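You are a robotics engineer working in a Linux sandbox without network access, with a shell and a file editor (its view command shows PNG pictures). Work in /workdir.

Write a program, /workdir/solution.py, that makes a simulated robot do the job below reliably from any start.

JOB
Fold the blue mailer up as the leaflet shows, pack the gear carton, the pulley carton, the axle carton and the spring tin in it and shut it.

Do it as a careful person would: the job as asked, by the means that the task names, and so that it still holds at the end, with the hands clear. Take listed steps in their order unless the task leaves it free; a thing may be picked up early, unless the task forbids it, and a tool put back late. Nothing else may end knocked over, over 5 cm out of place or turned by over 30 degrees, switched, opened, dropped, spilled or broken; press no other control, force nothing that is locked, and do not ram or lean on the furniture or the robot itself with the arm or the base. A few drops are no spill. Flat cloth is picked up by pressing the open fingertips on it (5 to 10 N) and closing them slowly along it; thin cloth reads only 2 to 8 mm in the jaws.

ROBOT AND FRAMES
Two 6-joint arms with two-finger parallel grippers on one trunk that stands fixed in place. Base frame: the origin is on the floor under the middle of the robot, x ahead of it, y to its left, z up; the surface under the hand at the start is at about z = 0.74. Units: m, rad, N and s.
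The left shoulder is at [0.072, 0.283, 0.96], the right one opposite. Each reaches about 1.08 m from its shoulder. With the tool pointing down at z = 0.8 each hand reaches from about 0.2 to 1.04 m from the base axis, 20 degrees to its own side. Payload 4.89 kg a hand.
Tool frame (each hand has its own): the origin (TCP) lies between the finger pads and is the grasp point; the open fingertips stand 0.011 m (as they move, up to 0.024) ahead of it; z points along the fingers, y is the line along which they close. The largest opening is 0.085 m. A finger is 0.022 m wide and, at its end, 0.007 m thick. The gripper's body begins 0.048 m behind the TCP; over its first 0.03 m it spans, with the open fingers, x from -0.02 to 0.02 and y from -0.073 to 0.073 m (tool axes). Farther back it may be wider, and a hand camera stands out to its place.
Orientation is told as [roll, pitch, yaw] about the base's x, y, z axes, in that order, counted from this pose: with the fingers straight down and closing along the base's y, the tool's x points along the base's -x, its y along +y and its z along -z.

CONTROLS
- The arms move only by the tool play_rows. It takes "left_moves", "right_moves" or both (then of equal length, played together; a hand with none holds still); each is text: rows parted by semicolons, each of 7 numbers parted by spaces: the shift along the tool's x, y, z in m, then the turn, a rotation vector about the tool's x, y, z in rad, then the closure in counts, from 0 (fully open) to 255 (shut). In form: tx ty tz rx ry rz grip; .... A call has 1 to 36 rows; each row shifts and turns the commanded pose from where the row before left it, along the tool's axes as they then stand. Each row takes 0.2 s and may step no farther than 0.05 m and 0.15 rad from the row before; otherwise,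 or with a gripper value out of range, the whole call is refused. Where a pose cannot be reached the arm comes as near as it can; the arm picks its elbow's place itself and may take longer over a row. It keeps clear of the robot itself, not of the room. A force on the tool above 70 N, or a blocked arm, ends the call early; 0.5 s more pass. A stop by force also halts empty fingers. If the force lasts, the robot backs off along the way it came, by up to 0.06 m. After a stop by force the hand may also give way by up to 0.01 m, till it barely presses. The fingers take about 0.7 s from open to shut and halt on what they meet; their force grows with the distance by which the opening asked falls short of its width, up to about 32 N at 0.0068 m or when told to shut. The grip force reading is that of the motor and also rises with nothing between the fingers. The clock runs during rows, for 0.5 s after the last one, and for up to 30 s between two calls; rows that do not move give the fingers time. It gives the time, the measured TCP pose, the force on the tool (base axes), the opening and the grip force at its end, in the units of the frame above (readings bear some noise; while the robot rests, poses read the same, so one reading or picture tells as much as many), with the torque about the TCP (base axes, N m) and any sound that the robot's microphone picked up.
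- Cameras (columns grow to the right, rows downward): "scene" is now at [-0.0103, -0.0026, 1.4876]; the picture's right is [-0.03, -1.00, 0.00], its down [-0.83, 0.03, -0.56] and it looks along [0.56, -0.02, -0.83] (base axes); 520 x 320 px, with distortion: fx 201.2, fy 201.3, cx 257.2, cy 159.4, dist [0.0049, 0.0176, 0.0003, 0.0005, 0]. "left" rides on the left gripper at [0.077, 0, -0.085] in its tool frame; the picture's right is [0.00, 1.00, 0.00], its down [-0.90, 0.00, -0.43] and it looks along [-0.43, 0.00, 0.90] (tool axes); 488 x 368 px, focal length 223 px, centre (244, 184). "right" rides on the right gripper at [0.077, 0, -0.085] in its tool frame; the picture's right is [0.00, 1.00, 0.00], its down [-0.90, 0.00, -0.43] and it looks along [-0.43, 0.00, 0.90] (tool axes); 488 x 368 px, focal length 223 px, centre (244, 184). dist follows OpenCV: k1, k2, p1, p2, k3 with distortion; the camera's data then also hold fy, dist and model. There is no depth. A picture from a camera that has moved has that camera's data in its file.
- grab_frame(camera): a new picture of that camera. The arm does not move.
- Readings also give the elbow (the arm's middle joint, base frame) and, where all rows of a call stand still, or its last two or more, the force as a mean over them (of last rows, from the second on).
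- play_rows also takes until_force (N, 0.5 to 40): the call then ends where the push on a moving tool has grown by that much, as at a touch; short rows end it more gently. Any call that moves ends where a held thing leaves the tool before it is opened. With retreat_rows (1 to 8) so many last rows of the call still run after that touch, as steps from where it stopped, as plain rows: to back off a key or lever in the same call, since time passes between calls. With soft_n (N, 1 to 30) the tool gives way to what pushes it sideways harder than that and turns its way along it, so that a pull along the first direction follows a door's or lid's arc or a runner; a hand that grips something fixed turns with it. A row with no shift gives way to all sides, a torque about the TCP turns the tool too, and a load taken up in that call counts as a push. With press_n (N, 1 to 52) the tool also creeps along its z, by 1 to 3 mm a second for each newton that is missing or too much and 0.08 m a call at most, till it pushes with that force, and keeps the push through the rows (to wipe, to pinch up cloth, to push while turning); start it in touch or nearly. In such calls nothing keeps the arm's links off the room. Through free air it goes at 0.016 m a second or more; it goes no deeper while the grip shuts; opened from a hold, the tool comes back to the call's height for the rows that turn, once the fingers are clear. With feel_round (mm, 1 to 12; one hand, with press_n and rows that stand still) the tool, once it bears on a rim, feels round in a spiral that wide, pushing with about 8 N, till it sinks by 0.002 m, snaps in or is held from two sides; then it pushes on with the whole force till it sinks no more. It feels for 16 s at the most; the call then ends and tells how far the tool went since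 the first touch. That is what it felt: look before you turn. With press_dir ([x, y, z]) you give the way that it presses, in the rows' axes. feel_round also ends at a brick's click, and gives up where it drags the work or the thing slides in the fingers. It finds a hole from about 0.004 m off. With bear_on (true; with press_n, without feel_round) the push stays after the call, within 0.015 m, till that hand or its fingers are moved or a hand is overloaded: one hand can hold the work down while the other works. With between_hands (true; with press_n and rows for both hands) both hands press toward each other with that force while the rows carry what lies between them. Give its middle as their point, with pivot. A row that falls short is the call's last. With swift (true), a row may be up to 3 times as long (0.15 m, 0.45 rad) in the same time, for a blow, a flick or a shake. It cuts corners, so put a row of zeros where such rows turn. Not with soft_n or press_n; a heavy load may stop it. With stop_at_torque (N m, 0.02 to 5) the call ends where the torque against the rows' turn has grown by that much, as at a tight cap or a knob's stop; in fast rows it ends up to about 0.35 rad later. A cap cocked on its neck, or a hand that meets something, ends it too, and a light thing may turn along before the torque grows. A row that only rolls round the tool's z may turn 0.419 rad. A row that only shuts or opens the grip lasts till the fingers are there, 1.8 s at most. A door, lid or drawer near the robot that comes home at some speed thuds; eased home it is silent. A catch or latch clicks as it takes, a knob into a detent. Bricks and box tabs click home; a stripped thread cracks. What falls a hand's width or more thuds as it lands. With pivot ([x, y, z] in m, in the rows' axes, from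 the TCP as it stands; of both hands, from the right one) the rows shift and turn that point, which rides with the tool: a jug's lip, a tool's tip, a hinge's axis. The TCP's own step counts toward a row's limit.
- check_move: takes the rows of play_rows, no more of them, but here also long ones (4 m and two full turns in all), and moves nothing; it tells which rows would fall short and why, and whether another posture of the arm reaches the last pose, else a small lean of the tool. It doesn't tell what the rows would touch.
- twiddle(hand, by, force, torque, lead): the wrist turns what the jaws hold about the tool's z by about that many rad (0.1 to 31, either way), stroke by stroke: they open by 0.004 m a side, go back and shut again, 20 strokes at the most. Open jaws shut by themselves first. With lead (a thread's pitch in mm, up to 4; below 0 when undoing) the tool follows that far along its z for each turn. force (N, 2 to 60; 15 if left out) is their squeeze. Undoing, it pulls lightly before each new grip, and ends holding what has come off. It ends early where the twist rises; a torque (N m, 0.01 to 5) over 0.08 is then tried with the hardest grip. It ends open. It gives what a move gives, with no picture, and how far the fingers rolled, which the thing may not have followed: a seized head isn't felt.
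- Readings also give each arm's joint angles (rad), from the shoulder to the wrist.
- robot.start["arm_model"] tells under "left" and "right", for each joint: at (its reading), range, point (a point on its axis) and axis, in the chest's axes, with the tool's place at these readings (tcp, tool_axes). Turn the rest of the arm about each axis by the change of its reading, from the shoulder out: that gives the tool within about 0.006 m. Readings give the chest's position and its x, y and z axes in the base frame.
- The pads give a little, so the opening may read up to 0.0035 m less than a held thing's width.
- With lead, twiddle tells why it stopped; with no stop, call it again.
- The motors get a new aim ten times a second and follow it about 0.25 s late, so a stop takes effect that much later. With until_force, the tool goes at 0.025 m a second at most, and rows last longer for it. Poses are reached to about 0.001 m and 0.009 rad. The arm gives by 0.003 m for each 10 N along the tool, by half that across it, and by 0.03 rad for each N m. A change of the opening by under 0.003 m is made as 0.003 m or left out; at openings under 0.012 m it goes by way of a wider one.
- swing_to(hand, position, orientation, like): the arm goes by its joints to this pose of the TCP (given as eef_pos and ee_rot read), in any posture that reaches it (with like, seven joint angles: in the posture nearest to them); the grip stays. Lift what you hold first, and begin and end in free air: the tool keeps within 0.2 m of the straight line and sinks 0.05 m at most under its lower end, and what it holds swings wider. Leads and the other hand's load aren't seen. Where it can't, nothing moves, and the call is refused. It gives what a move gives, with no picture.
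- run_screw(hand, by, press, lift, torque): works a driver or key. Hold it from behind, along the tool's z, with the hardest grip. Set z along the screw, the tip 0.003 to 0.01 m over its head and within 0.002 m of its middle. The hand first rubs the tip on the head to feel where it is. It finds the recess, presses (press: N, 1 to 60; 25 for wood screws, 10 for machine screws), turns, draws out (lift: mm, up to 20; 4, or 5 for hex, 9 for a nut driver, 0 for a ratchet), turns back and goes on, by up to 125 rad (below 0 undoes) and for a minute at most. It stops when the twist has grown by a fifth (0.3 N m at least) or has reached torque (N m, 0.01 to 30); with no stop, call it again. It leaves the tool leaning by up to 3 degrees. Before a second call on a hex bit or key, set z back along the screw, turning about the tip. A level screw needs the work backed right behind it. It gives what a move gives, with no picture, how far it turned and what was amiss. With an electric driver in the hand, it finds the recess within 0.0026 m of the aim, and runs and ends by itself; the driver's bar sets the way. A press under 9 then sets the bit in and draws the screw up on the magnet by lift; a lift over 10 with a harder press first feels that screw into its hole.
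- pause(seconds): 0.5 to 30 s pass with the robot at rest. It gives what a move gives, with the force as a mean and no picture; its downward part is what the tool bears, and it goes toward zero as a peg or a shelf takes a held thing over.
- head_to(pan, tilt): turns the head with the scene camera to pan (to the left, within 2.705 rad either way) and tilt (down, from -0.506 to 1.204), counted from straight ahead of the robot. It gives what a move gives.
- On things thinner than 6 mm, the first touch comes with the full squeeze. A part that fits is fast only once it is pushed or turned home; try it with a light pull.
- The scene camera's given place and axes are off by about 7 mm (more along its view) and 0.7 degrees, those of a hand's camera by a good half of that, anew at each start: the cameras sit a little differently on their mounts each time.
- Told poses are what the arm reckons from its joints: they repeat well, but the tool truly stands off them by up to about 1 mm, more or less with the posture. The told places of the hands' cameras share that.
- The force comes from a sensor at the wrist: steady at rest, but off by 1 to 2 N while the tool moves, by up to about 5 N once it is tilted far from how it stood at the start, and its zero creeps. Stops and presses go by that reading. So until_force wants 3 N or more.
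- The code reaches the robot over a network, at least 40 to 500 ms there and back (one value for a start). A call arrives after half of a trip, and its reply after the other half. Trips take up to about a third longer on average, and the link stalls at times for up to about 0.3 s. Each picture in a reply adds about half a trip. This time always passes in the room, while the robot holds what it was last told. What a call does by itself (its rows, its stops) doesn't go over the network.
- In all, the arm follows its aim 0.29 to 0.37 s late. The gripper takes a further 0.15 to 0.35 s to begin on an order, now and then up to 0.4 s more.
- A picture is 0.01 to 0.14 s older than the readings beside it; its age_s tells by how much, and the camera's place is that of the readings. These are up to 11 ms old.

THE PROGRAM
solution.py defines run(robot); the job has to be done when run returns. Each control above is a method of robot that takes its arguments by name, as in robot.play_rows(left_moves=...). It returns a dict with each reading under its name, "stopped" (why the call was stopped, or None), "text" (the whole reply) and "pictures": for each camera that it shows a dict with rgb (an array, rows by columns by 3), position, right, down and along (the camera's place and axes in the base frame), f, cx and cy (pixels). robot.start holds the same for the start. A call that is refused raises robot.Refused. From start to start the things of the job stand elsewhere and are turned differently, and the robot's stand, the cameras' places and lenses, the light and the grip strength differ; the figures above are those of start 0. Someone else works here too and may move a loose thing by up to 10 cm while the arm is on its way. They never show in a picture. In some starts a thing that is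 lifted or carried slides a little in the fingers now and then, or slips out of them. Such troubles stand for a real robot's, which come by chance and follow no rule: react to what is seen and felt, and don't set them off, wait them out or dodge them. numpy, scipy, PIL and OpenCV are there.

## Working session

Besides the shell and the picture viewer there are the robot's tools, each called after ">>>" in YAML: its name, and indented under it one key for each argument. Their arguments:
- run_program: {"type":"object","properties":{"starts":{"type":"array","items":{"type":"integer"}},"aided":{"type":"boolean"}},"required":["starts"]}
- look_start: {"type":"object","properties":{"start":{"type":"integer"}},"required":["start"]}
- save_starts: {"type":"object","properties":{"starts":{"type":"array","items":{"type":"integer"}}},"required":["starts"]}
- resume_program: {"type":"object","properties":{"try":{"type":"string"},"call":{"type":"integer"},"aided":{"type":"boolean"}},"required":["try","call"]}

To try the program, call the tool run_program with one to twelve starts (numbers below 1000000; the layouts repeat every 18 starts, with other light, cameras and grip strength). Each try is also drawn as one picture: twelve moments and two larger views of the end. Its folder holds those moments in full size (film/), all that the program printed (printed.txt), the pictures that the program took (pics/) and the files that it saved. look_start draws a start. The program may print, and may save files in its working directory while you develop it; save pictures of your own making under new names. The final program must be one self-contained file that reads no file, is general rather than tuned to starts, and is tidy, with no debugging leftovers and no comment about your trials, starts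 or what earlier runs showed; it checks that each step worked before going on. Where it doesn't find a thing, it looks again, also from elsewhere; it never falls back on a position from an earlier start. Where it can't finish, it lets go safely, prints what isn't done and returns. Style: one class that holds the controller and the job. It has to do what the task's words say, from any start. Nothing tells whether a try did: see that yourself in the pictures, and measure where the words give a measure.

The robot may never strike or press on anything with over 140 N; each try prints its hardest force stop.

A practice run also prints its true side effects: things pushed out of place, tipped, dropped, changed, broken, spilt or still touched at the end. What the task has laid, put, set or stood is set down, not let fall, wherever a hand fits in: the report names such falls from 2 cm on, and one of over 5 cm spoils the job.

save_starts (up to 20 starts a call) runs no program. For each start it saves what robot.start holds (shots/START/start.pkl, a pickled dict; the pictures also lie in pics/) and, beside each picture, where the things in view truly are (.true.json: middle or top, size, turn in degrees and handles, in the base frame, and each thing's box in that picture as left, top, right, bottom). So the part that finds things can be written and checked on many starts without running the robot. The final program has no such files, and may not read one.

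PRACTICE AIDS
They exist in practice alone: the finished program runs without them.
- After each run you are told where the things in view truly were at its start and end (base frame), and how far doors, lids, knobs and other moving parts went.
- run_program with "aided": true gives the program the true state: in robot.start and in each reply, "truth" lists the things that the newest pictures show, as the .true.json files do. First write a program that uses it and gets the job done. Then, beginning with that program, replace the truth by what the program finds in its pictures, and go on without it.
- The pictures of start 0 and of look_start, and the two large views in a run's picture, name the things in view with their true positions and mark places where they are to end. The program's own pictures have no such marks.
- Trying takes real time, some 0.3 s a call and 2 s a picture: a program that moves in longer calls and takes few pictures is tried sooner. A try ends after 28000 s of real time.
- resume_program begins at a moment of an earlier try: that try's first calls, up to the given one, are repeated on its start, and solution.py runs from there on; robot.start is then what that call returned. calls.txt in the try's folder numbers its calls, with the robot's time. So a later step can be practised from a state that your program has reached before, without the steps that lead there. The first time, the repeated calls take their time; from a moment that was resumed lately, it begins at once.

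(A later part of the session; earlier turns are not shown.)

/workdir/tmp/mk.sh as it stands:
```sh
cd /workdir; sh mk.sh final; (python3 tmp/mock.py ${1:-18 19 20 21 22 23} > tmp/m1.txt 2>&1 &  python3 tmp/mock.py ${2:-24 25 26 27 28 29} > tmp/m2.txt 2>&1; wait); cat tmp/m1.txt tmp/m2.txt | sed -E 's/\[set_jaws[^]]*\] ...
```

View /workdir/tmp/a.png

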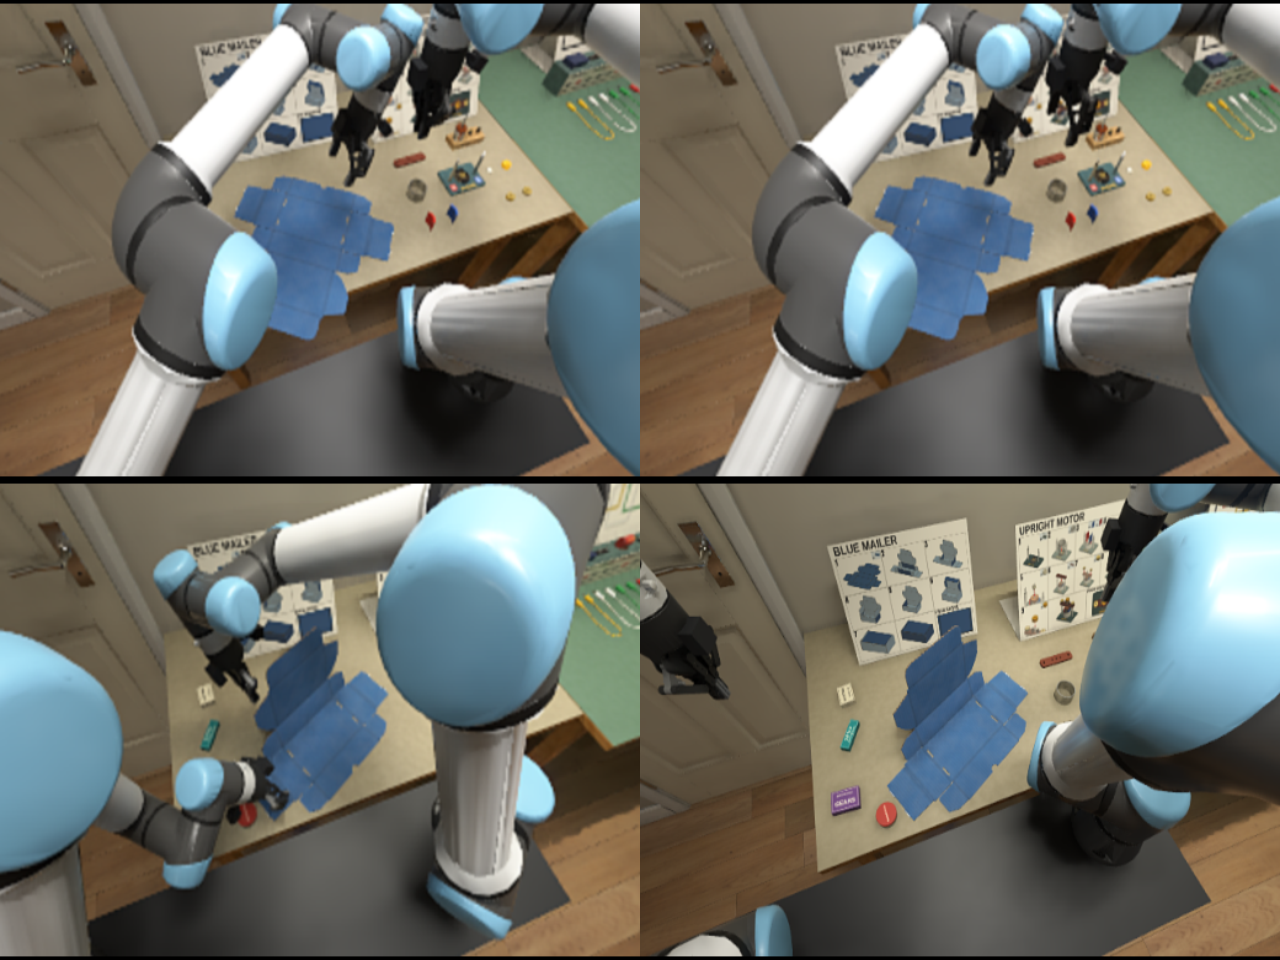

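```bash
cd /workdir && ls && wc -l src/* dev/harness.py && cat mk.sh && cat src/a_head.py src/b_control.py
```

```text
__pycache__
dev
dev_033
l2.sh
last.sh
mk.sh
pics
runs
shots
show.py
solution.py
src
start0
tmp
  105 src/a_head.py
  221 src/b_control.py
  416 src/c_vision.py
  169 src/d_plan.py
  328 src/e_fold.py
  187 src/f_pack.py
  119 src/g_job.py
   95 dev/harness.py
 1640 total
# mk.sh [dev settings...]: final build with no args = "final"
cd /workdir; cat src/a_head.py src/b_control.py src/c_vision.py src/d_plan.py src/e_fold.py src/f_pack.py src/g_job.py > solution.py
if [ "$1" != final ]; then cat dev/harness.py >> solution.py; for a in "$@"; do echo "Dev.$a" >> solution.py; done; fi
python3 -m py_compile solution.py && echo built
"""Folds the blue mailer, packs the three cartons and the tin in it and shuts it.

Lengths are millimetres, angles degrees and forces newtons. The mailer frame has its origin on the
table under the middle of the mailer's floor, x to the right, y toward the lid and z up. A side is
-1 (left) or +1 (right). One hand holds the card while the other folds it.
"""
import re
from collections import namedtuple
from functools import partial
from itertools import permutations

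import cv2
import numpy as np
from scipy import ndimage
from scipy.spatial import ConvexHull
from scipy.spatial.transform import Rotation

LEFT, RIGHT, SCENE = "left", "right", "scene"
HAND = {-1: LEFT, 1: RIGHT}
SIDE = {LEFT: -1, RIGHT: 1}
POINTING_DOWN = np.diag([-1.0, 1.0, -1.0])
CARD = 3.0
CELL = 5.0
TRIES = 6

Pose = namedtuple("Pose", "tcp axes width")
Fit = namedtuple("Fit", "state share score")
Item = namedtuple("Item", "length width rounding grip_turn drop nudge slot")

# In packing order. The hand cannot reach the walls with a carton in it, so each is set down at
# `drop`, slid by `nudge` toward the lid, let go and pushed to `slot`. `grip_turn` is the angle from
# its length to the line of the jaws.
ITEMS = {
    "gear carton": Item(70, 48, 0, 0, (-15, 12), 15, (-49, 27)),
    "pulley carton": Item(60, 44, 0, 0, (-15, -28), 6.5, (-53, -21.5)),
    "axle carton": Item(80, 26, 0, 90, (42, 2), 0, (42, 37)),
    "spring tin": Item(52, 52, 26, 0, (26, -13), 0, (26, -13)),
}
ITEM_HEIGHT = 18.0


def vec(*values):
    return np.array(values, float)


def sin(angle):
    return np.sin(np.radians(angle))


def cos(angle):
    return np.cos(np.radians(angle))


def heading(direction):
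    return np.degrees(np.arctan2(direction[1], direction[0]))


def wrap(angle):
    return (angle + 180) % 360 - 180


def unit(vectors):
    return vectors / (np.linalg.norm(vectors, axis=-1, keepdims=True) + 1e-12)


def turn(x=0.0, y=0.0, z=0.0):
    """The rotation matrix of a rotation vector."""
    return cv2.Rodrigues(np.radians(vec(x, y, z)))[0]


def pointing(azimuth, lean_x=0.0, lean_y=0.0):
    """Tool axes: fingers down, the camera's side toward the azimuth, the wrist leaning toward +x and +y."""
    return turn(x=-lean_y) @ turn(y=lean_x) @ turn(z=azimuth + 180) @ POINTING_DOWN


def cut_panels():
    """The blank: name -> (parent, point on the crease, axis of the crease, outline)."""
    def mirrored(half):
        return half + [(-x, y) for x, y in reversed(half)]

    panels = {"floor": (None, None, None, mirrored([(108, -61.5), (108, 61.5)]))}
    for end, name in ((-1, "front"), (1, "back")):
        panels[name] = ("floor", (0, 61.5 * end), (end, 0), mirrored([(105, 61.5 * end), (105, 124.5 * end)]))
    panels["lid"] = ("back", (0, 124.5), (1, 0), mirrored([(97, 124.5), (97, 244.2)]))
    panels["tuck"] = ("lid", (0, 244.2), (1, 0), mirrored([(92.5, 244.2), (92.5, 278), (90, 288), (81, 297.5), (71, 300.5)]))
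    for side, hand in HAND.items():
        def add(name, parent, half):
            outline = [(side * x, y) for x, y in half]
            panels[f"{hand} {name}"] = (parent, (outline[0][0], 0), (0, -side), outline)

        def strip(near, far, near_half, far_half):
            return [(near, -near_half), (far, -far_half), (far, far_half), (near, near_half)]

        for end, name in ((-1, "front"), (1, "back")):
            ear = [(105, 64.5), (162.2, 65), (162.2, 106), (138, 119.6), (105, 122.3)]
            add(f"{name} ear", name, [(x, y * end) for x, y in ear])
        add("outer wall", "floor", strip(108, 171.3, 62.5, 62.5))
        add("rim", f"{hand} outer wall", strip(171.3, 178.2, 58.3, 58.3))
        add("inner wall", f"{hand} rim", strip(178.2, 238.5, 58.3, 55.3))
        add("wing", "lid", [(97, 125), (111, 129.7), (123, 138.5), (138, 156), (150.7, 177), (150.7, 218), (97, 237.3)])
    return panels


PANELS = cut_panels()
CREASES = [name for name in PANELS if name != "floor"]

class MailerJob:
    """The controller and the job. A step that goes wrong raises RuntimeError and is tried again."""

    def __init__(self, robot):
        self.robot = robot
        self.reply = robot.start
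        self.goal = {hand: Pose(*self.measured(hand), self.opening(hand)) for hand in SIDE}
        self.holds, self.stage, self.expected = {}, None, {}
        self.state = {"x": 0.0, "y": 0.0, "yaw": 0.0, "z": 740.0, **dict.fromkeys(CREASES, 0.0),
                      **{(camera, i): 0.0 for camera in (LEFT, RIGHT, SCENE) for i in range(6)}}
        self.table_colour, self.table, self.items = {}, {}, {}
        self.model_card()

    # ---------------------------------------------------------------- readings and frames

    def note(self, reply):
        self.reply = {**self.reply, **reply}
        return reply

    def measured(self, hand):
        axes = Rotation.from_euler("xyz", self.reply[hand + "_ee_rot"]).as_matrix() @ POINTING_DOWN
        return 1000 * vec(*self.reply[hand + "_eef_pos"]), axes

    def opening(self, hand):
        return 1000 * self.reply[hand + "_gripper_width"]

    def shoulder(self, hand):
        start = self.robot.start
        return 1000 * (vec(*start["chest position"]) + start["arm_model"][hand]["point"][0])

    @staticmethod
    def tip_length(width):
        """How far the fingertips stand ahead of the TCP."""
        return np.interp(width, [0, 18, 31, 45, 58, 72, 85.3], [24.5, 24.6, 23.8, 22.2, 19.9, 16, 11.2])

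    @property
    def frame(self):
        return turn(z=self.state["yaw"]), vec(self.state["x"], self.state["y"], self.state["z"])

    def to_mailer(self, point):
        axes, origin = self.frame
        return (point - origin) @ axes

    def to_base(self, point):
        axes, origin = self.frame
        return origin + point @ axes.T

    def tip(self, hand, offset=(0, 0, 0)):
        tcp, axes = self.measured(hand)
        return self.to_mailer(tcp + axes @ (vec(0, 0, self.tip_length(self.opening(hand))) + offset))

    def force(self, hand):
        return vec(*self.reply[hand + "_wrist_force"]) @ self.frame[0]

    def pose(self, point, axes, width=0.0, offset=(0, 0, 0)):
        """The pose that puts the middle of the fingertips, or a spot offset from it, at a point of the mailer frame."""
        axes = self.frame[0] @ axes
        return Pose(self.to_base(vec(*point)) - axes @ (vec(0, 0, self.tip_length(width)) + offset), axes, width)

    def leeway(self, hand, tcp, axes):
        """About how far the tool may stray from here before the arm is at a limit or meets the robot."""
        side, wrist = SIDE[hand], tcp - 242 * axes[:, 2]
        x, y, z = np.moveaxis(wrist - self.shoulder(hand), -1, 0)
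        span = np.hypot(x, y)
        ahead = np.sqrt(np.maximum(span ** 2 - 133 ** 2, 1))
        swing = np.degrees(np.arctan2(y, x) - side * np.arctan2(133, ahead))
        pitch = np.degrees(np.arctan2(axes[0, 2] * cos(swing) + axes[1, 2] * sin(swing), -axes[2, 2]))
        stretch = np.hypot(ahead - 100 * cos(pitch), z - 100 * sin(pitch))
        outward = cos(pitch) * (axes[0, 0] * cos(swing) + axes[1, 0] * sin(swing)) + sin(pitch) * axes[2, 0]
        roll_left = np.degrees(np.arccos(np.clip(outward, -1, 1))) - 5
        from_other = np.linalg.norm((wrist - self.shoulder(HAND[-side]))[..., :2], axis=-1)
        from_trunk = np.minimum(tcp[..., 0], wrist[..., 0]) + np.maximum(abs(wrist[..., 1]) - 450, 0) - 205
        return np.min([817 - stretch, stretch - 158, span - 160, 4 * roll_left, from_other - 285 - 0.2 * (z - 100), from_trunk], axis=0)

    def in_reach(self, hand, pose):
        """The pose, drawn toward the middle of the arm's range as far as is needed."""
        home = vec(480, -300 * SIDE[hand], pose.tcp[2])
        places = np.linspace(pose.tcp, home, 40)
        return pose._replace(tcp=places[np.minimum(self.leeway(hand, places, pose.axes), 12).argmax()])

    # ---------------------------------------------------------------- motion

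    def between(self, hand, a, b, step, rows):
        """Rows from one pose to the next; the hand rolls the way that keeps its last joint off its stop."""
        def angles(pose):
            lean_x, lean_y, roll = Rotation.from_matrix(pose.axes @ POINTING_DOWN).as_euler("XYZ", degrees=True)
            away = heading(pose.tcp - 242 * pose.axes[:, 2] - self.shoulder(hand)) - 12 * SIDE[hand]
            return vec(lean_x, lean_y, away + wrap(roll - away))

        first, last = angles(a), angles(b)
        if abs(wrap(last[2] - first[2])) < 30:
            last[2] = first[2] + wrap(last[2] - first[2])
        count = int(max(rows, np.ceil(np.linalg.norm(b.tcp - a.tcp) / step), np.ceil(np.linalg.norm(last - first) / 7.5)))
        while True:
            turns = Rotation.from_euler("XYZ", np.linspace(first, last, count + 1), degrees=True)
            if (turns[:-1].inv() * turns[1:]).magnitude().max() < 0.145:
                break
            count += 1
        places = np.linspace(a.tcp, b.tcp, count + 1)
        return [Pose(tcp, axes @ POINTING_DOWN, b.width) for tcp, axes in zip(places[1:], turns[1:].as_matrix())]

    def row(self, hand, pose):
        """The row of play_rows that takes a hand on to a pose."""
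        last, self.goal[hand] = self.goal[hand], pose
        change = np.r_[(pose.tcp - last.tcp) @ last.axes / 1000, Rotation.from_matrix(last.axes.T @ pose.axes).as_rotvec()]
        closure = np.interp(pose.width, [0, 2.7, 8, 12.6, 18, 31.3, 45.1, 58.5, 72.2, 85.3], [255, 245, 230, 215, 200, 160, 120, 80, 40, 0])
        return " ".join(f"{value:.6f}" for value in change) + f" {round(float(closure))}"

    def play(self, paths, **options):
        """One call of play_rows, with a path for one hand or for both; gives why it stopped."""
        moves = {hand + "_moves": ";".join(self.row(hand, pose) for pose in path) for hand, path in paths.items()}
        try:
            reply = self.note(self.robot.play_rows(**moves, **options))
        except self.robot.Refused as refusal:
            for hand in paths:
                self.settle(hand)
            raise RuntimeError(f"a move was refused: {refusal}") from refusal
        return reply["stopped"] or ("out of reach" if "out of reach" in reply["text"] else "")

    def move(self, hand, *poses, step=40, rows=1, **options):
        """Takes a hand through poses, in steps no longer than `step` and with at least `rows` rows to each."""
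        def rows_through(targets):
            return [row for a, b in zip([self.goal[hand], *targets], targets) for row in self.between(hand, a, b, step, rows)]

        path, restarts = rows_through(poses), 0
        while path:
            part, path = path[:36], path[36:]
            stopped = self.play({hand: part}, **options)
            if not stopped:
                continue
            self.settle(hand)
            restarts += 1
            if "held thing" in stopped and restarts < 6:
                rest = part[min(int(re.search(r"row (\d+)", stopped)[1]), len(part)) - 1:]
                path = rows_through(rest[:1]) + rest[1:] + path
            elif stopped == "out of reach" and np.linalg.norm(self.goal[hand].tcp - part[-1].tcp) < 12:
                path = rows_through(path[:1]) + path[1:]
            else:
                raise RuntimeError(f"the {hand} hand did not get through: {stopped}")

    def settle(self, hand):
        """Takes the measured pose as the commanded one."""
        self.goal[hand] = Pose(*self.measured(hand), self.goal[hand].width)

    def shift(self, hand, by, **options):
        self.move(hand, self.goal[hand]._replace(tcp=self.goal[hand].tcp + self.frame[0] @ by), **options)

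    def set_jaws(self, hand, width, rows=4):
        self.move(hand, self.goal[hand]._replace(width=width), rows=rows)

    def pause(self, seconds):
        self.note(self.robot.pause(seconds=seconds))

    def touch_down(self, hand, depth=25, force=4):
        """Lowers the hand till it touches; gives the height of the fingertips."""
        start = self.goal[hand]
        path = self.between(hand, start, start._replace(tcp=start.tcp - (0, 0, depth)), 3, 1)
        stopped = self.play({hand: path}, until_force=force)
        if "as much as was asked" in stopped:
            self.goal[hand] = start._replace(tcp=vec(*start.tcp[:2], self.measured(hand)[0][2]))
        elif stopped:
            self.settle(hand)
        return self.tip(hand)[2]

    def land(self, hand, point, axes, offset):
        """Sets the shut fingertips on the table beside the card; gives their height."""
        self.move(hand, self.pose((*point[:2], 60), axes, 0, offset), self.pose((*point[:2], 25), axes, 0, offset))
        height = self.touch_down(hand, 32)
        if height > 2.2:
            raise RuntimeError("the fingertip came down on something")
        return height

    def feel_edge(self, hand, direction, force, first=5.0):
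        """Steps along the table till the card's edge pushes back."""
        before = self.force(hand) @ direction
        self.shift(hand, direction * first - (0, 0, 0.5), step=2)
        for _ in range(10):
            push = before - self.force(hand) @ direction
            if push > force - 0.7:
                return
            self.shift(hand, direction * (1.8 if push < 2.5 else max((force - push) / 3, 0.7)))
        raise RuntimeError("the fingertip did not meet the card's edge")

    def bear_down(self, hand, force):
        """Presses down, and keeps pressing while the other hand works."""
        down = [float(value) for value in -self.goal[hand].axes[2]]
        self.move(hand, self.goal[hand], rows=4, press_n=force, press_dir=down, bear_on=True)
        self.settle(hand)
        self.holds[hand] = force

    def rise(self, hand, height):
        """Goes straight up from wherever the hand is, pressed in or not."""
        for _ in range(2):
            self.settle(hand)
            if self.tip(hand)[2] < height - 5:
                self.shift(hand, (0, 0, height - self.tip(hand)[2]))
        self.settle(hand)

    def overhead(self, hand, target, height, swing=0.0, width=0.0):
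        """A pose for a view of a target on the table, with the camera swung from the side that faces the shoulder."""
        azimuth = heading(self.shoulder(hand) - target) + swing
        place = vec(target[0] + 38 * cos(azimuth), target[1] + 38 * sin(azimuth), self.state["z"] + height)
        return self.in_reach(hand, Pose(place + (0, 0, self.tip_length(width)), pointing(azimuth), width))

    def park(self, hand, work=None):
        """Takes the hand high up to its own side, out of the way of work at a point or at the mailer."""
        side, work = SIDE[hand], self.frame[1] if work is None else work
        parked = self.overhead(hand, vec(420, -side * np.clip(430 - side * work[1], 150, 500), 0), 300, 80 * side)
        if np.linalg.norm(self.measured(hand)[0] - parked.tcp) > 15:
            self.settle(hand)
            above = self.goal[hand]._replace(tcp=vec(*self.goal[hand].tcp[:2], parked.tcp[2]))
            self.move(hand, self.in_reach(hand, above), parked, step=48)

    @staticmethod
    def perch_place(side):
        """Where a hand waits between steps: in front of its corner of the mailer, which its camera sees between the jaws."""
        return vec(170 * side, -70, 200), pointing(-90 + 50 * side, 17 * side, -14)

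    def perch(self, hand):
        self.move(hand, self.in_reach(hand, self.pose(*self.perch_place(SIDE[hand]), 85)))
```

```bash
cd /workdir && cat src/c_vision.py
```

```text
    # ---------------------------------------------------------------- pictures

    def model_card(self):
        """Each panel as a convex slab (its planes, and which of them are blue), and points along the borders of its faces."""
        self.slabs, points, tangents, owners = [], [], [], []
        for index, (name, (*_, outline)) in enumerate(PANELS.items()):
            corners = [(x, y, z) for x, y in outline for z in (0, CARD)]
            planes = np.unique(ConvexHull(corners).equations.round(6), axis=0)
            blue = abs(planes[:, 2]) > 0.9
            for _, point, axis, _ in (PANELS[other] for other in CREASES if name in (other, PANELS[other][0])):
                blue |= (abs(planes[:, :2] @ point + planes[:, 3]) < 0.1) & (abs(planes[:, :2] @ axis) < 1e-3)
            self.slabs.append((planes, blue))
            for a, b in zip(corners, corners[2:] + corners[:2]):
                edge = np.subtract(b, a)
                count = int(np.linalg.norm(edge) / 9)
                points += [a + edge * (i + 0.5) / count for i in range(count)]
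                tangents += [unit(edge)] * count
                owners += [index] * count
        self.border = np.array(points), np.array(tangents), np.array(owners)

    def own_body(self):
        """Balls (x, y, z, radius) that cover both arms."""
        balls = []
        for hand in SIDE:
            (tcp, axes), width = self.measured(hand), self.opening(hand)
            tip, elbow = self.tip_length(width), 1000 * vec(*self.reply[hand + "_elbow"])
            links = [((0, 0, tip - 85), (0, 0, -150), 44), ((0, 0, -150), (0, 0, -242), 55), ((40, 0, -100), (85, 0, -100), 35)]
            for s in (-1, 1):
                knuckle = (0, s * (width / 2 + 9), tip - 40)
                links += [((0, s * (width / 2 + 3), tip - 6), knuckle, 14), (knuckle, (0, s * (width / 4 + 48), tip - 85), 21)]
            links = [(tcp + axes @ a, tcp + axes @ b, radius) for a, b, radius in links]
            links += [(tcp - 242 * axes[:, 2], elbow, 100), (elbow, self.shoulder(hand), 90)]
            balls += [(*centre, radius) for a, b, radius in links for centre in np.linspace(a, b, 8)]
        return np.array(balls)

    def view_of(self, camera, picture):
        """A picture freed of distortion, with its camera and the pixels that the arms leave clear."""
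        rgb = np.ascontiguousarray(picture["rgb"])
        lens = np.array([[picture["f"], 0, picture["cx"]], [0, picture.get("fy", picture["f"]), picture["cy"]], [0, 0, 1]])
        if picture.get("dist") is not None:
            rgb = cv2.undistort(rgb, lens, vec(*picture["dist"]))
        rgb = rgb.astype(np.float32)
        view = {"camera": camera, "rgb": rgb, "lens": lens, "warmth": rgb[..., 0] - 0.75 * rgb[..., 2], "blue": self.blueness(rgb),
                "position": 1000 * vec(*picture["position"]),
                "axes": np.array([picture["right"], picture["down"], picture["along"]]).T}
        rows, columns = rgb.shape[:2]
        origin, rays = self.rays(view, np.dstack(np.meshgrid(np.arange(1.5, columns, 4), np.arange(1.5, rows, 4))))
        balls = self.own_body()
        distance = np.linalg.norm(balls[:, :3] - origin, axis=1)
        balls, distance = balls[distance > balls[:, 3] + 5], distance[distance > balls[:, 3] + 5]
        clear = (rays @ (balls[:, :3] - origin).T < np.sqrt(distance ** 2 - balls[:, 3] ** 2)).all(-1)
        view["clear"] = cv2.resize(clear.astype(np.float32), (columns, rows))
        return view

    def look(self, *cameras):
        return [self.view_of(camera, self.note(self.robot.grab_frame(camera=camera))["pictures"][camera]) for camera in cameras]

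    def eye(self, view, state=None):
        """The camera's place and axes, corrected for how it sits on its mount."""
        error = vec(*[(state or self.state)[view["camera"], i] for i in range(6)])
        return view["position"] + view["axes"] @ error[:3], view["axes"] @ turn(*error[3:])

    def project(self, view, points, state=None):
        origin, axes = self.eye(view, state)
        seen = (points - origin) @ axes @ view["lens"].T
        return np.where(seen[..., 2:] > 20, seen[..., :2] / np.maximum(seen[..., 2:], 20), -1000)

    def rays(self, view, pixels, state=None):
        origin, axes = self.eye(view, state)
        back = axes @ np.linalg.inv(view["lens"])
        return origin, unit(pixels @ back[:, :2].T + back[:, 2])

    @staticmethod
    def sample(image, pixels):
        return cv2.remap(image, pixels.astype(np.float32), None, cv2.INTER_LINEAR)

    def from_above(self, view, image, grid):
        """What the image shows at the points of a grid, and where that is in clear sight."""
        pixels = self.project(view, grid)
        return self.sample(image, pixels), self.sample(view["clear"], pixels) > 0.99

    @staticmethod
    def level_grid(centre, half, cell, height):
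        """A square of points at one height; its rows run along y and its columns along x."""
        steps = np.arange(-half, half + cell / 2, cell)
        x, y = np.meshgrid(centre[0] + steps, centre[1] + steps)
        return np.dstack([x, y, np.full_like(x, height)])

    @staticmethod
    def blueness(rgb):
        """From +1 for the card's blue to -1 for any other colour."""
        red, green, blue = cv2.split(rgb)
        return np.clip(np.minimum((blue - red) / (blue + red + 20) - 0.1, (blue - green) / (blue + green + 20) - 0.02) * 16, -1, 1)

    # ---------------------------------------------------------------- seeing the mailer

    @staticmethod
    def panel_frames(state):
        """Where each panel is: rotations and shifts from the flat blank to the base frame."""
        frames = {"floor": (turn(z=state["yaw"]), vec(state["x"], state["y"], state["z"]))}
        for name in CREASES:
            parent, point, axis, _ = PANELS[name]
            fold, point = turn(*(vec(*axis) * state[name])), vec(*point, CARD / 2)
            axes, origin = frames[parent]
            frames[name] = axes @ fold, origin + axes @ (point - fold @ point)
        return [np.array(part) for part in zip(*frames.values())]

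    def panel_corners(self, state):
        return [np.array([(x, y, CARD / 2) for x, y in outline]) @ axes.T + shift
                for (*_, outline), axes, shift in zip(PANELS.values(), *self.panel_frames(state))]

    def cast(self, view, pixels, state):
        """For each pixel: how far off the card is there, and whether it is blue (its cut edges are brown)."""
        origin, rays = self.rays(view, pixels.reshape(-1, 2), state)
        rays = rays.astype(np.float32).T
        depth, face = np.full(rays.shape[1], np.inf), np.zeros(rays.shape[1], bool)
        for (planes, blue), axes, shift in zip(self.slabs, *self.panel_frames(state)):
            normals = planes[:, :3] @ axes.T
            slope = normals.astype(np.float32) @ rays + 1e-9
            reach = (normals @ (shift - origin) - planes[:, 3]).astype(np.float32)[:, None] / slope
            entries = np.where(slope < 0, reach, 0)
            entry = entries.max(0)
            hit = (entry < np.where(slope > 0, reach, np.inf).min(0)) & (entry < depth)
            depth[hit], face[hit] = entry[hit], blue[entries[:, hit].argmax(0)]
        return depth.reshape(pixels.shape[:-1]), face.reshape(pixels.shape[:-1])

    def border_points(self, state, chosen=slice(None), ahead=0.0):
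        points, tangents, owners = (part[chosen] for part in self.border)
        axes, shifts = self.panel_frames(state)
        return np.einsum("nij,nj->ni", axes[owners], points + ahead * tangents) + shifts[owners]

    def match_borders(self, view, state, search):
        """Slides the model's pattern across each visible border; gives points, normals, found pixels and weights."""
        points = self.border_points(state)
        pixels = self.project(view, points, state)
        normals = unit(self.project(view, self.border_points(state, ahead=1.0), state) - pixels)[:, ::-1] * (1, -1)

        def across(chosen, half):
            return pixels[chosen, None] + np.arange(-half, half + 0.1, 0.5)[:, None] * normals[chosen, None]

        chosen = np.flatnonzero(self.sample(view["clear"], across(slice(None), 5)).min(1) > 0.99)
        depth, face = self.cast(view, across(chosen, 0.25), state)
        in_front = depth.min(1) > np.linalg.norm(points[chosen] - self.eye(view, state)[0], axis=1) - 6
        chosen = chosen[in_front & (face[:, 0] != face[:, 1])]
        if len(chosen) == 0:
            return chosen, np.zeros((0, 2)), np.zeros((0, 2)), np.zeros(0)
        pattern = ndimage.gaussian_filter1d(1.0 - self.cast(view, across(chosen, 4.25), state)[1], 1.8, axis=1, mode="nearest")
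        pattern -= pattern.mean(1, keepdims=True)
        seen = self.sample(view["warmth"], across(chosen, 4.25 + search))
        seen = np.lib.stride_tricks.sliding_window_view(seen, pattern.shape[1], axis=1)
        seen = seen - seen.mean(2, keepdims=True)
        overlap = np.einsum("nsk,nk->ns", seen, unit(pattern))
        likeness = overlap / np.sqrt((seen ** 2).sum(2) + 150)
        offsets = np.arange(-search, search + 0.1, 0.5)
        best = (likeness - 0.1 * (offsets / search) ** 2)[:, 1:-1].argmax(1) + 1
        before, peak, after = (likeness[np.arange(len(best)), best + i] for i in (-1, 0, 1))
        offset = offsets[best] + np.clip(0.25 * (after - before) / np.maximum(2 * peak - before - after, 1e-4), -0.5, 0.5)
        weight = np.clip((peak - 0.6) / 0.3, 0, 1) * np.minimum(np.linalg.norm(pattern, axis=1) / 1.8, 1) ** 2
        return chosen, normals[chosen], pixels[chosen] + offset[:, None] * normals[chosen], weight

    def fit(self, views, state, spreads, searches):
        """Moves the named unknowns, each expected within its spread, till the model lies on the pictures.

        Gives the new state, the share of the borders that agree, and a score for comparing it with other fits.
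        """
        names, spread = list(spreads), vec(*spreads.values())
        state, prior = dict(state), vec(*[state[name] for name in names])
        for search in searches:
            matches = [self.match_borders(view, state, search) for view in views]
            weight = np.concatenate([match[3] for match in matches])

            def misses(trial):
                points = self.border_points(trial)
                return np.concatenate([((self.project(view, points[chosen], trial) - found) * normals).sum(1)
                                       for view, (chosen, normals, found, _) in zip(views, matches)])

            miss, now = misses(state), vec(*[state[name] for name in names])
            slopes = np.array([misses({**state, name: state[name] + 0.01}) - miss for name in names]).T / 0.01
            step = np.zeros(len(names))
            for scale in np.geomspace(search, 0.2 + search / 10, 8):
                trust = 0.5 * weight / (1 + ((miss + slopes @ step) / scale) ** 2) ** 2
                stiffness = slopes.T * trust @ slopes + np.diag(spread ** -2)
                step = np.linalg.solve(stiffness, (prior - now) / spread ** 2 - slopes.T @ (trust * miss))
            state.update(zip(names, now + step))
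        agreed = (weight / (1 + ((miss + slopes @ step) / 1.2) ** 2)).sum()
        return Fit(state, agreed / (len(weight) + 10), agreed - 0.15 * len(weight) + sum(self.blue_area(view, state) for view in views) / 160)

    def blue_area(self, view, state):
        """The area of the model that the picture shows blue, less what it does not; far pictures count less."""
        covered = np.zeros(view["clear"].shape, np.uint8)
        for corners in self.panel_corners(state):
            pixels = self.project(view, corners, state)
            if (pixels > -1000).all():
                cv2.fillConvexPoly(covered, np.int32(pixels * 16), 1, shift=4)
        distance = np.linalg.norm(view["position"] - self.frame[1])
        return (covered * view["clear"] * view["blue"]).sum() * distance * min(distance, 350) / view["lens"][0, 0] ** 2

    def card_point(self, name, x, y):
        """Where a point of the flat blank is now, in the mailer frame."""
        axes, shift = (part[list(PANELS).index(name)] for part in self.panel_frames(self.state))
        return self.to_mailer(axes @ (x, y, CARD / 2) + shift)

    def silhouette(self, state, grid, eye=None):
        """The cells of a level grid that the card covers, seen from an eye or from straight above."""
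        covered, cell = np.zeros(grid.shape[:2], np.uint8), grid[0, 1, 0] - grid[0, 0, 0]
        for corners in self.panel_corners(state):
            if eye is not None:
                corners = eye + (corners - eye) * (grid[0, 0, 2] - eye[2]) / (corners[:, 2:] - eye[2])
            cv2.fillConvexPoly(covered, np.int32((corners - grid[0, 0])[:, :2] / cell * 16), 1, shift=4)
        return covered > 0

    def search_mailer(self, views, state, yaws):
        """Searches the whole table for the mailer, folded as in a state; gives its place and how well it matches."""
        grid = self.level_grid((500, 0), 1000, 6, self.state["z"] + CARD)
        window = self.level_grid((state["x"], state["y"]), 396, 6, self.state["z"] + CARD)
        blue, seen = np.array([self.from_above(view, view["blue"], grid) for view in views]).swapaxes(0, 1)
        blue = (blue * seen).sum(0) / np.maximum(seen.sum(0), 1)
        found = []
        for yaw in yaws:
            shape = self.silhouette({**state, "yaw": yaw}, window, self.eye(views[0])[0])
            pattern = 3.0 * shape - 2.0 * ndimage.binary_dilation(shape, iterations=5)
            score = cv2.filter2D(blue, -1, pattern / abs(pattern).sum(), borderType=cv2.BORDER_CONSTANT)
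            found.append((score.max(), *grid.reshape(-1, 3)[score.argmax(), :2], yaw))
        return dict(zip(("x", "y", "yaw"), max(found)[1:])), max(found)[0]

    def locate(self):
        """Measures the mailer's place and folds anew, if need be from elsewhere; gives the pictures."""
        for _ in range(2):
            free = [hand for hand in SIDE if hand not in self.holds]
            for hand in free:
                self.settle(hand)
            views = self.look(SCENE, LEFT, RIGHT)
            if self.track(views):
                return views
            for hand in free:
                self.park(hand)
        raise RuntimeError("the mailer was lost from sight")

    def track(self, views):
        """Fits the model, allowing for a step that fell short of what was expected and for a mailer that was moved."""
        spreads = {"x": 8, "y": 8, "yaw": 3, **{name: 8 if name in self.expected else 2.5 for name in CREASES}}
        guesses = [{**self.state, **{name: value + short * (self.state[name] - value) for name, value in self.expected.items()}}
                   for short in np.linspace(0, 1, 7 if self.expected else 1)]
        fits = [self.fit(views, guess, spreads, (8, 5, 3, 2)) for guess in guesses]
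        best = max(fits, key=lambda fit: fit.score + 2 * (fit is fits[0]))
        if best.share < 0.4:
            places = [{}, self.search_mailer(views[:1], best.state, best.state["yaw"] + np.arange(-60, 61, 4))[0]]
            fits = [self.fit(views, {**best.state, **place}, spreads, (20, 14, 9, 6, 3, 2)) for place in places]
            best = max([best, *fits], key=lambda fit: fit.score + 5 * (fit is best))
        if best.share < 0.22:
            return False
        packed = {name: self.item_place(name) for name in self.items if self.in_mailer(name)}
        turned, self.state, self.expected = best.state["yaw"] - self.state["yaw"], best.state, {}
        for name, place in packed.items():
            self.items[name] = vec(*self.to_base(place)[:2], self.items[name][2] + turned)
        return True

    def survey(self):
        """Finds the blank, learns how the cameras sit from views all round it, and maps the table."""
        views = [self.view_of(camera, self.robot.start["pictures"][camera]) for camera in (SCENE, LEFT, RIGHT)]
        place, match = self.search_mailer(views, self.state, range(-180, 180, 4))
        for pan in (0.0, -0.7, 0.7):
            if match > 0.55:
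                break
            for hand, side in SIDE.items():
                self.move(hand, self.overhead(hand, vec(380, -330 * side * (1 + abs(pan)), 0), 320))
            self.note(self.robot.head_to(pan=pan, tilt=0.95))
            place, match = self.search_mailer(self.look(SCENE, LEFT, RIGHT), self.state, range(-180, 180, 4))
        if match <= 0.55:
            raise RuntimeError("the blank was not found")
        self.state.update(place)
        centre = self.to_base(vec(0, 60, 0))
        sight = centre - views[0]["position"]
        self.note(self.robot.head_to(pan=float(np.arctan2(sight[1], sight[0])),
                                     tilt=float(min(np.arctan2(-sight[2], np.hypot(*sight[:2])), 1.15))))
        for hand in SIDE:
            self.park(hand)
        views = self.look(SCENE, LEFT, RIGHT)
        for hand, side in SIDE.items():
            beside = centre + 130 * turn(z=-90 * side) @ unit(centre * (1, 1, 0))
            for target, height, swing in ((centre, 300, 0), (centre, 300, -80), (beside, 110, -80), (beside, 110, 80)):
                pose = self.overhead(hand, target, height, swing * side)
                if np.linalg.norm(pose.tcp[:2] - centre[:2]) > 190:
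                    pose = self.overhead(hand, target, 300, swing * side)
                self.move(hand, pose._replace(tcp=vec(*pose.tcp[:2], max(pose.tcp[2], self.goal[hand].tcp[2] - 100))), pose, step=48)
                views += self.look(hand)
            self.park(hand)
        self.calibrate(views, 20)
        hand = self.nearer_hand(self.frame[1])
        axes = pointing(heading(self.shoulder(hand) - self.frame[1]) - self.state["yaw"])
        self.move(hand, self.in_reach(hand, self.pose((0, 0, 300), axes)), self.pose((0, 0, 25), axes))
        self.state["z"] += self.touch_down(hand, 45) - CARD + 0.4
        self.park(hand)
        self.calibrate(views, 0.3)
        self.map_table(views)
        self.find_items(views)

    def nearer_hand(self, point):
        return min(SIDE, key=lambda hand: abs(np.linalg.norm((point - self.shoulder(hand))[:2]) - 540))

    def calibrate(self, views, height_spread):
        place = {"x": 20, "y": 20, "yaw": 4}
        mounts = {(camera, i): 5 if i < 3 else 0.6 for camera in (LEFT, RIGHT, SCENE) for i in range(6)}
        state = self.fit(views, {**self.state, **dict.fromkeys(mounts, 0.0)}, place, (16, 8)).state
        self.state, share, _ = self.fit(views, state, {**place, "z": height_spread, **mounts}, (12, 6, 3, 2))
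        if share < 0.4:
            raise RuntimeError("the pictures do not agree on where the blank is")

    # ---------------------------------------------------------------- seeing the table and the items

    def map_table(self, views):
        """Maps where the table top is, and where something stands on it."""
        grid = self.level_grid(self.frame[1], 750, CELL, self.state["z"])
        from_card = ndimage.distance_transform_edt(~self.silhouette(self.state, grid)) * CELL
        ring = (from_card > 8) & (from_card < 40)
        seen = [self.from_above(view, view["rgb"], grid) for view in views]
        for camera in (LEFT, RIGHT, SCENE):
            self.table_colour[camera] = np.median(np.vstack(
                [rgb[clear & ring] for view, (rgb, clear) in zip(views, seen) if view["camera"] == camera] + [[170, 160, 130]]), axis=0)
        votes, total = np.zeros((2, *ring.shape))
        for view, (_, clear) in zip(views, seen):
            light = np.log((cv2.GaussianBlur(view["rgb"], (0, 0), 0.7) + 12) / (self.table_colour[view["camera"]] + 12)).astype(np.float32)
            rough = cv2.morphologyEx(light, cv2.MORPH_GRADIENT, np.ones((3, 3), np.uint8)).max(-1)
            red, green, blue = cv2.split(light)
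            bare = (abs(red - green) < 0.06) & (abs(green - blue) < 0.075) & (green > -1.1) & (rough < 0.12)
            sight = grid - view["position"]
            weight = clear * (sight[..., 2] / (sight ** 2).sum(-1)) ** 2
            votes += weight * self.from_above(view, bare.astype(np.float32), grid)[0]
            total += weight
        free = ((votes > 0.5 * total) | (from_card < 8)) & (np.linalg.norm(grid - self.frame[1], axis=-1) < 600)
        parts = ndimage.label(ndimage.binary_opening(free, iterations=2))[0]
        top = np.zeros(free.shape, np.uint8)
        bare_cells = np.argwhere((parts == parts[parts.shape[0] // 2, parts.shape[1] // 2]) & (from_card > 8))
        cv2.fillConvexPoly(top, cv2.convexHull(np.int32(bare_cells[:, ::-1])), 1)
        taken = ndimage.binary_erosion(top, iterations=3) & ~free
        parts = ndimage.label(taken)[0]
        taken &= np.bincount(parts.ravel())[parts] > 5
        tall = ndimage.binary_opening(ndimage.binary_closing(taken, iterations=2), np.ones((23, 23)))
        self.table = {"grid": grid, "taken": taken, "from edge": self.distances(top == 0), "from tall": self.distances(tall)}

    @staticmethod
    def distances(cells):
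        return ndimage.distance_transform_edt(~cells) * CELL if cells.any() else np.full(cells.shape, 1000.0)

    def map_value(self, layer, points):
        """What a layer of the table's map holds at points of the base frame."""
        cells = np.clip(np.rint((points[..., :2] - self.table["grid"][0, 0, :2]) / CELL).astype(int), 0, len(layer) - 1)
        return layer[cells[..., 1], cells[..., 0]]

    @staticmethod
    def outside_item(name, place, points):
        """How far points lie outside an item whose place is (x, y, yaw); and their offsets along and across it."""
        item = ITEMS[name]
        offsets = (points[..., :2] - place[:2]) @ turn(z=place[2])[:2, :2]
        beyond = abs(offsets) - (item.length / 2, item.width / 2) + item.rounding
        return np.linalg.norm(np.maximum(beyond, 0), axis=-1) + np.minimum(beyond.max(-1), 0) - item.rounding, offsets

    def item_colour(self, name, view):
        """About 1 on the item's top and 0 on the table; white print and glare count where they border on its colour."""
        red, green, blue = cv2.split((cv2.GaussianBlur(view["rgb"], (0, 0), 0.6) / self.table_colour[view["camera"]]).astype(np.float32))
        if name == "pulley carton":
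            colour = np.log(np.maximum(np.minimum(np.minimum(red, blue), green), 0.4)) / 0.5
            return cv2.morphologyEx(colour, cv2.MORPH_CLOSE, np.ones((5, 5), np.uint8))
        colour = {"gear carton": np.minimum((red - 0.93 * green) / 0.16, (blue - 1.08 * green) / 0.27),
                  "axle carton": (green - red - 0.55 * abs(blue - green)) / 0.27,
                  "spring tin": (red - np.maximum(green, blue)) / 0.54}[name]
        pale = (blue > 1.12) & (blue > 1.08 * green) & (red > 0.75 * green)
        seeds = ndimage.binary_opening(colour > 0.6)
        glare = ndimage.binary_propagation(seeds, mask=pale | (colour > 0.4)) & pale
        return cv2.morphologyEx(np.clip(np.maximum(colour, 1.2 * glare - 0.2), -0.2, 1.2).astype(np.float32), cv2.MORPH_CLOSE, np.ones((3, 3), np.uint8))

    def match_item(self, name, views, centre, half, cell, yaws, height=ITEM_HEIGHT):
        """The place (x, y, yaw) within a square where the item's top stands out best on all four sides, and by how much."""
        item, reach = ITEMS[name], np.ceil(48 / cell + 3) * cell
        grid = self.level_grid(centre, half + reach, cell, self.state["z"] + height - 2)
        colour, total = np.zeros((2, *grid.shape[:2]), np.float32)
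        for view in views:
            seen, clear = self.from_above(view, self.item_colour(name, view), grid)
            weight = clear * (300 / np.linalg.norm(grid - view["position"], axis=-1)) ** 3
            colour += weight * seen
            total += weight
        colour /= total + 1e-6
        allowed = (abs(grid[..., :2] - centre[:2]).max(-1) <= half) & (total > 0)
        allowed &= (self.map_value(self.table["from edge"], grid) > 0) & (self.map_value(self.table["from tall"], grid) > 15)
        allowed &= self.map_value(self.from_items(set(ITEMS) - {name}), grid) > 0
        window, found = self.level_grid((0, 0), reach, cell, 0), []
        for yaw in yaws[:1] if item.rounding else yaws:
            outside, offsets = self.outside_item(name, vec(0, 0, yaw), window)
            inside = np.clip(0.5 - outside / cell, 0, 1) * (0.2 + np.exp(np.minimum(outside, 0) / 4))
            rim = np.clip(0.5 + outside / cell, 0, 1) * np.clip(3 - outside / cell, 0, 1)
            x, y = np.moveaxis(offsets / (item.length, item.width), -1, 0)
            means = [cv2.filter2D(colour, -1, part / part.sum())
                     for part in [inside] + [rim * sector for sector in (x > abs(y), -x > abs(y), y > abs(x), -y > abs(x))]]
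            around = np.mean(means[1:], axis=0)
            if cell > 1:
                around = 0.3 * around + 0.7 * np.max(means[1:], axis=0)
            score = np.where(allowed, means[0] - around, -1)
            found.append((score.max(), *grid.reshape(-1, 3)[score.argmax(), :2], yaw))
        return vec(*max(found)[1:]), max(found)[0]

    def spot_item(self, name, views, centre, half, height=ITEM_HEIGHT):
        """The item's place if the views show it within `half` of the centre, else None."""
        place, score = self.match_item(name, views, centre, half, 3, range(0, 180, 10), height)
        if score < (0.36 if half > 150 else 0.25):
            return None
        return self.match_item(name, views, place, 8, 1, place[2] + np.arange(-16, 17, 2), height)[0]

    def find_items(self, views):
        """Searches the table for the items, and takes them off the map of what must not be touched."""
        grid = self.table["grid"]
        for name in sorted(ITEMS, key="pulley carton".__eq__):
            place = self.spot_item(name, views, grid[len(grid) // 2, len(grid) // 2], 560)
            if place is not None:
                self.items[name] = place
                self.table["taken"] &= self.outside_item(name, place, grid)[0] > 18
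```

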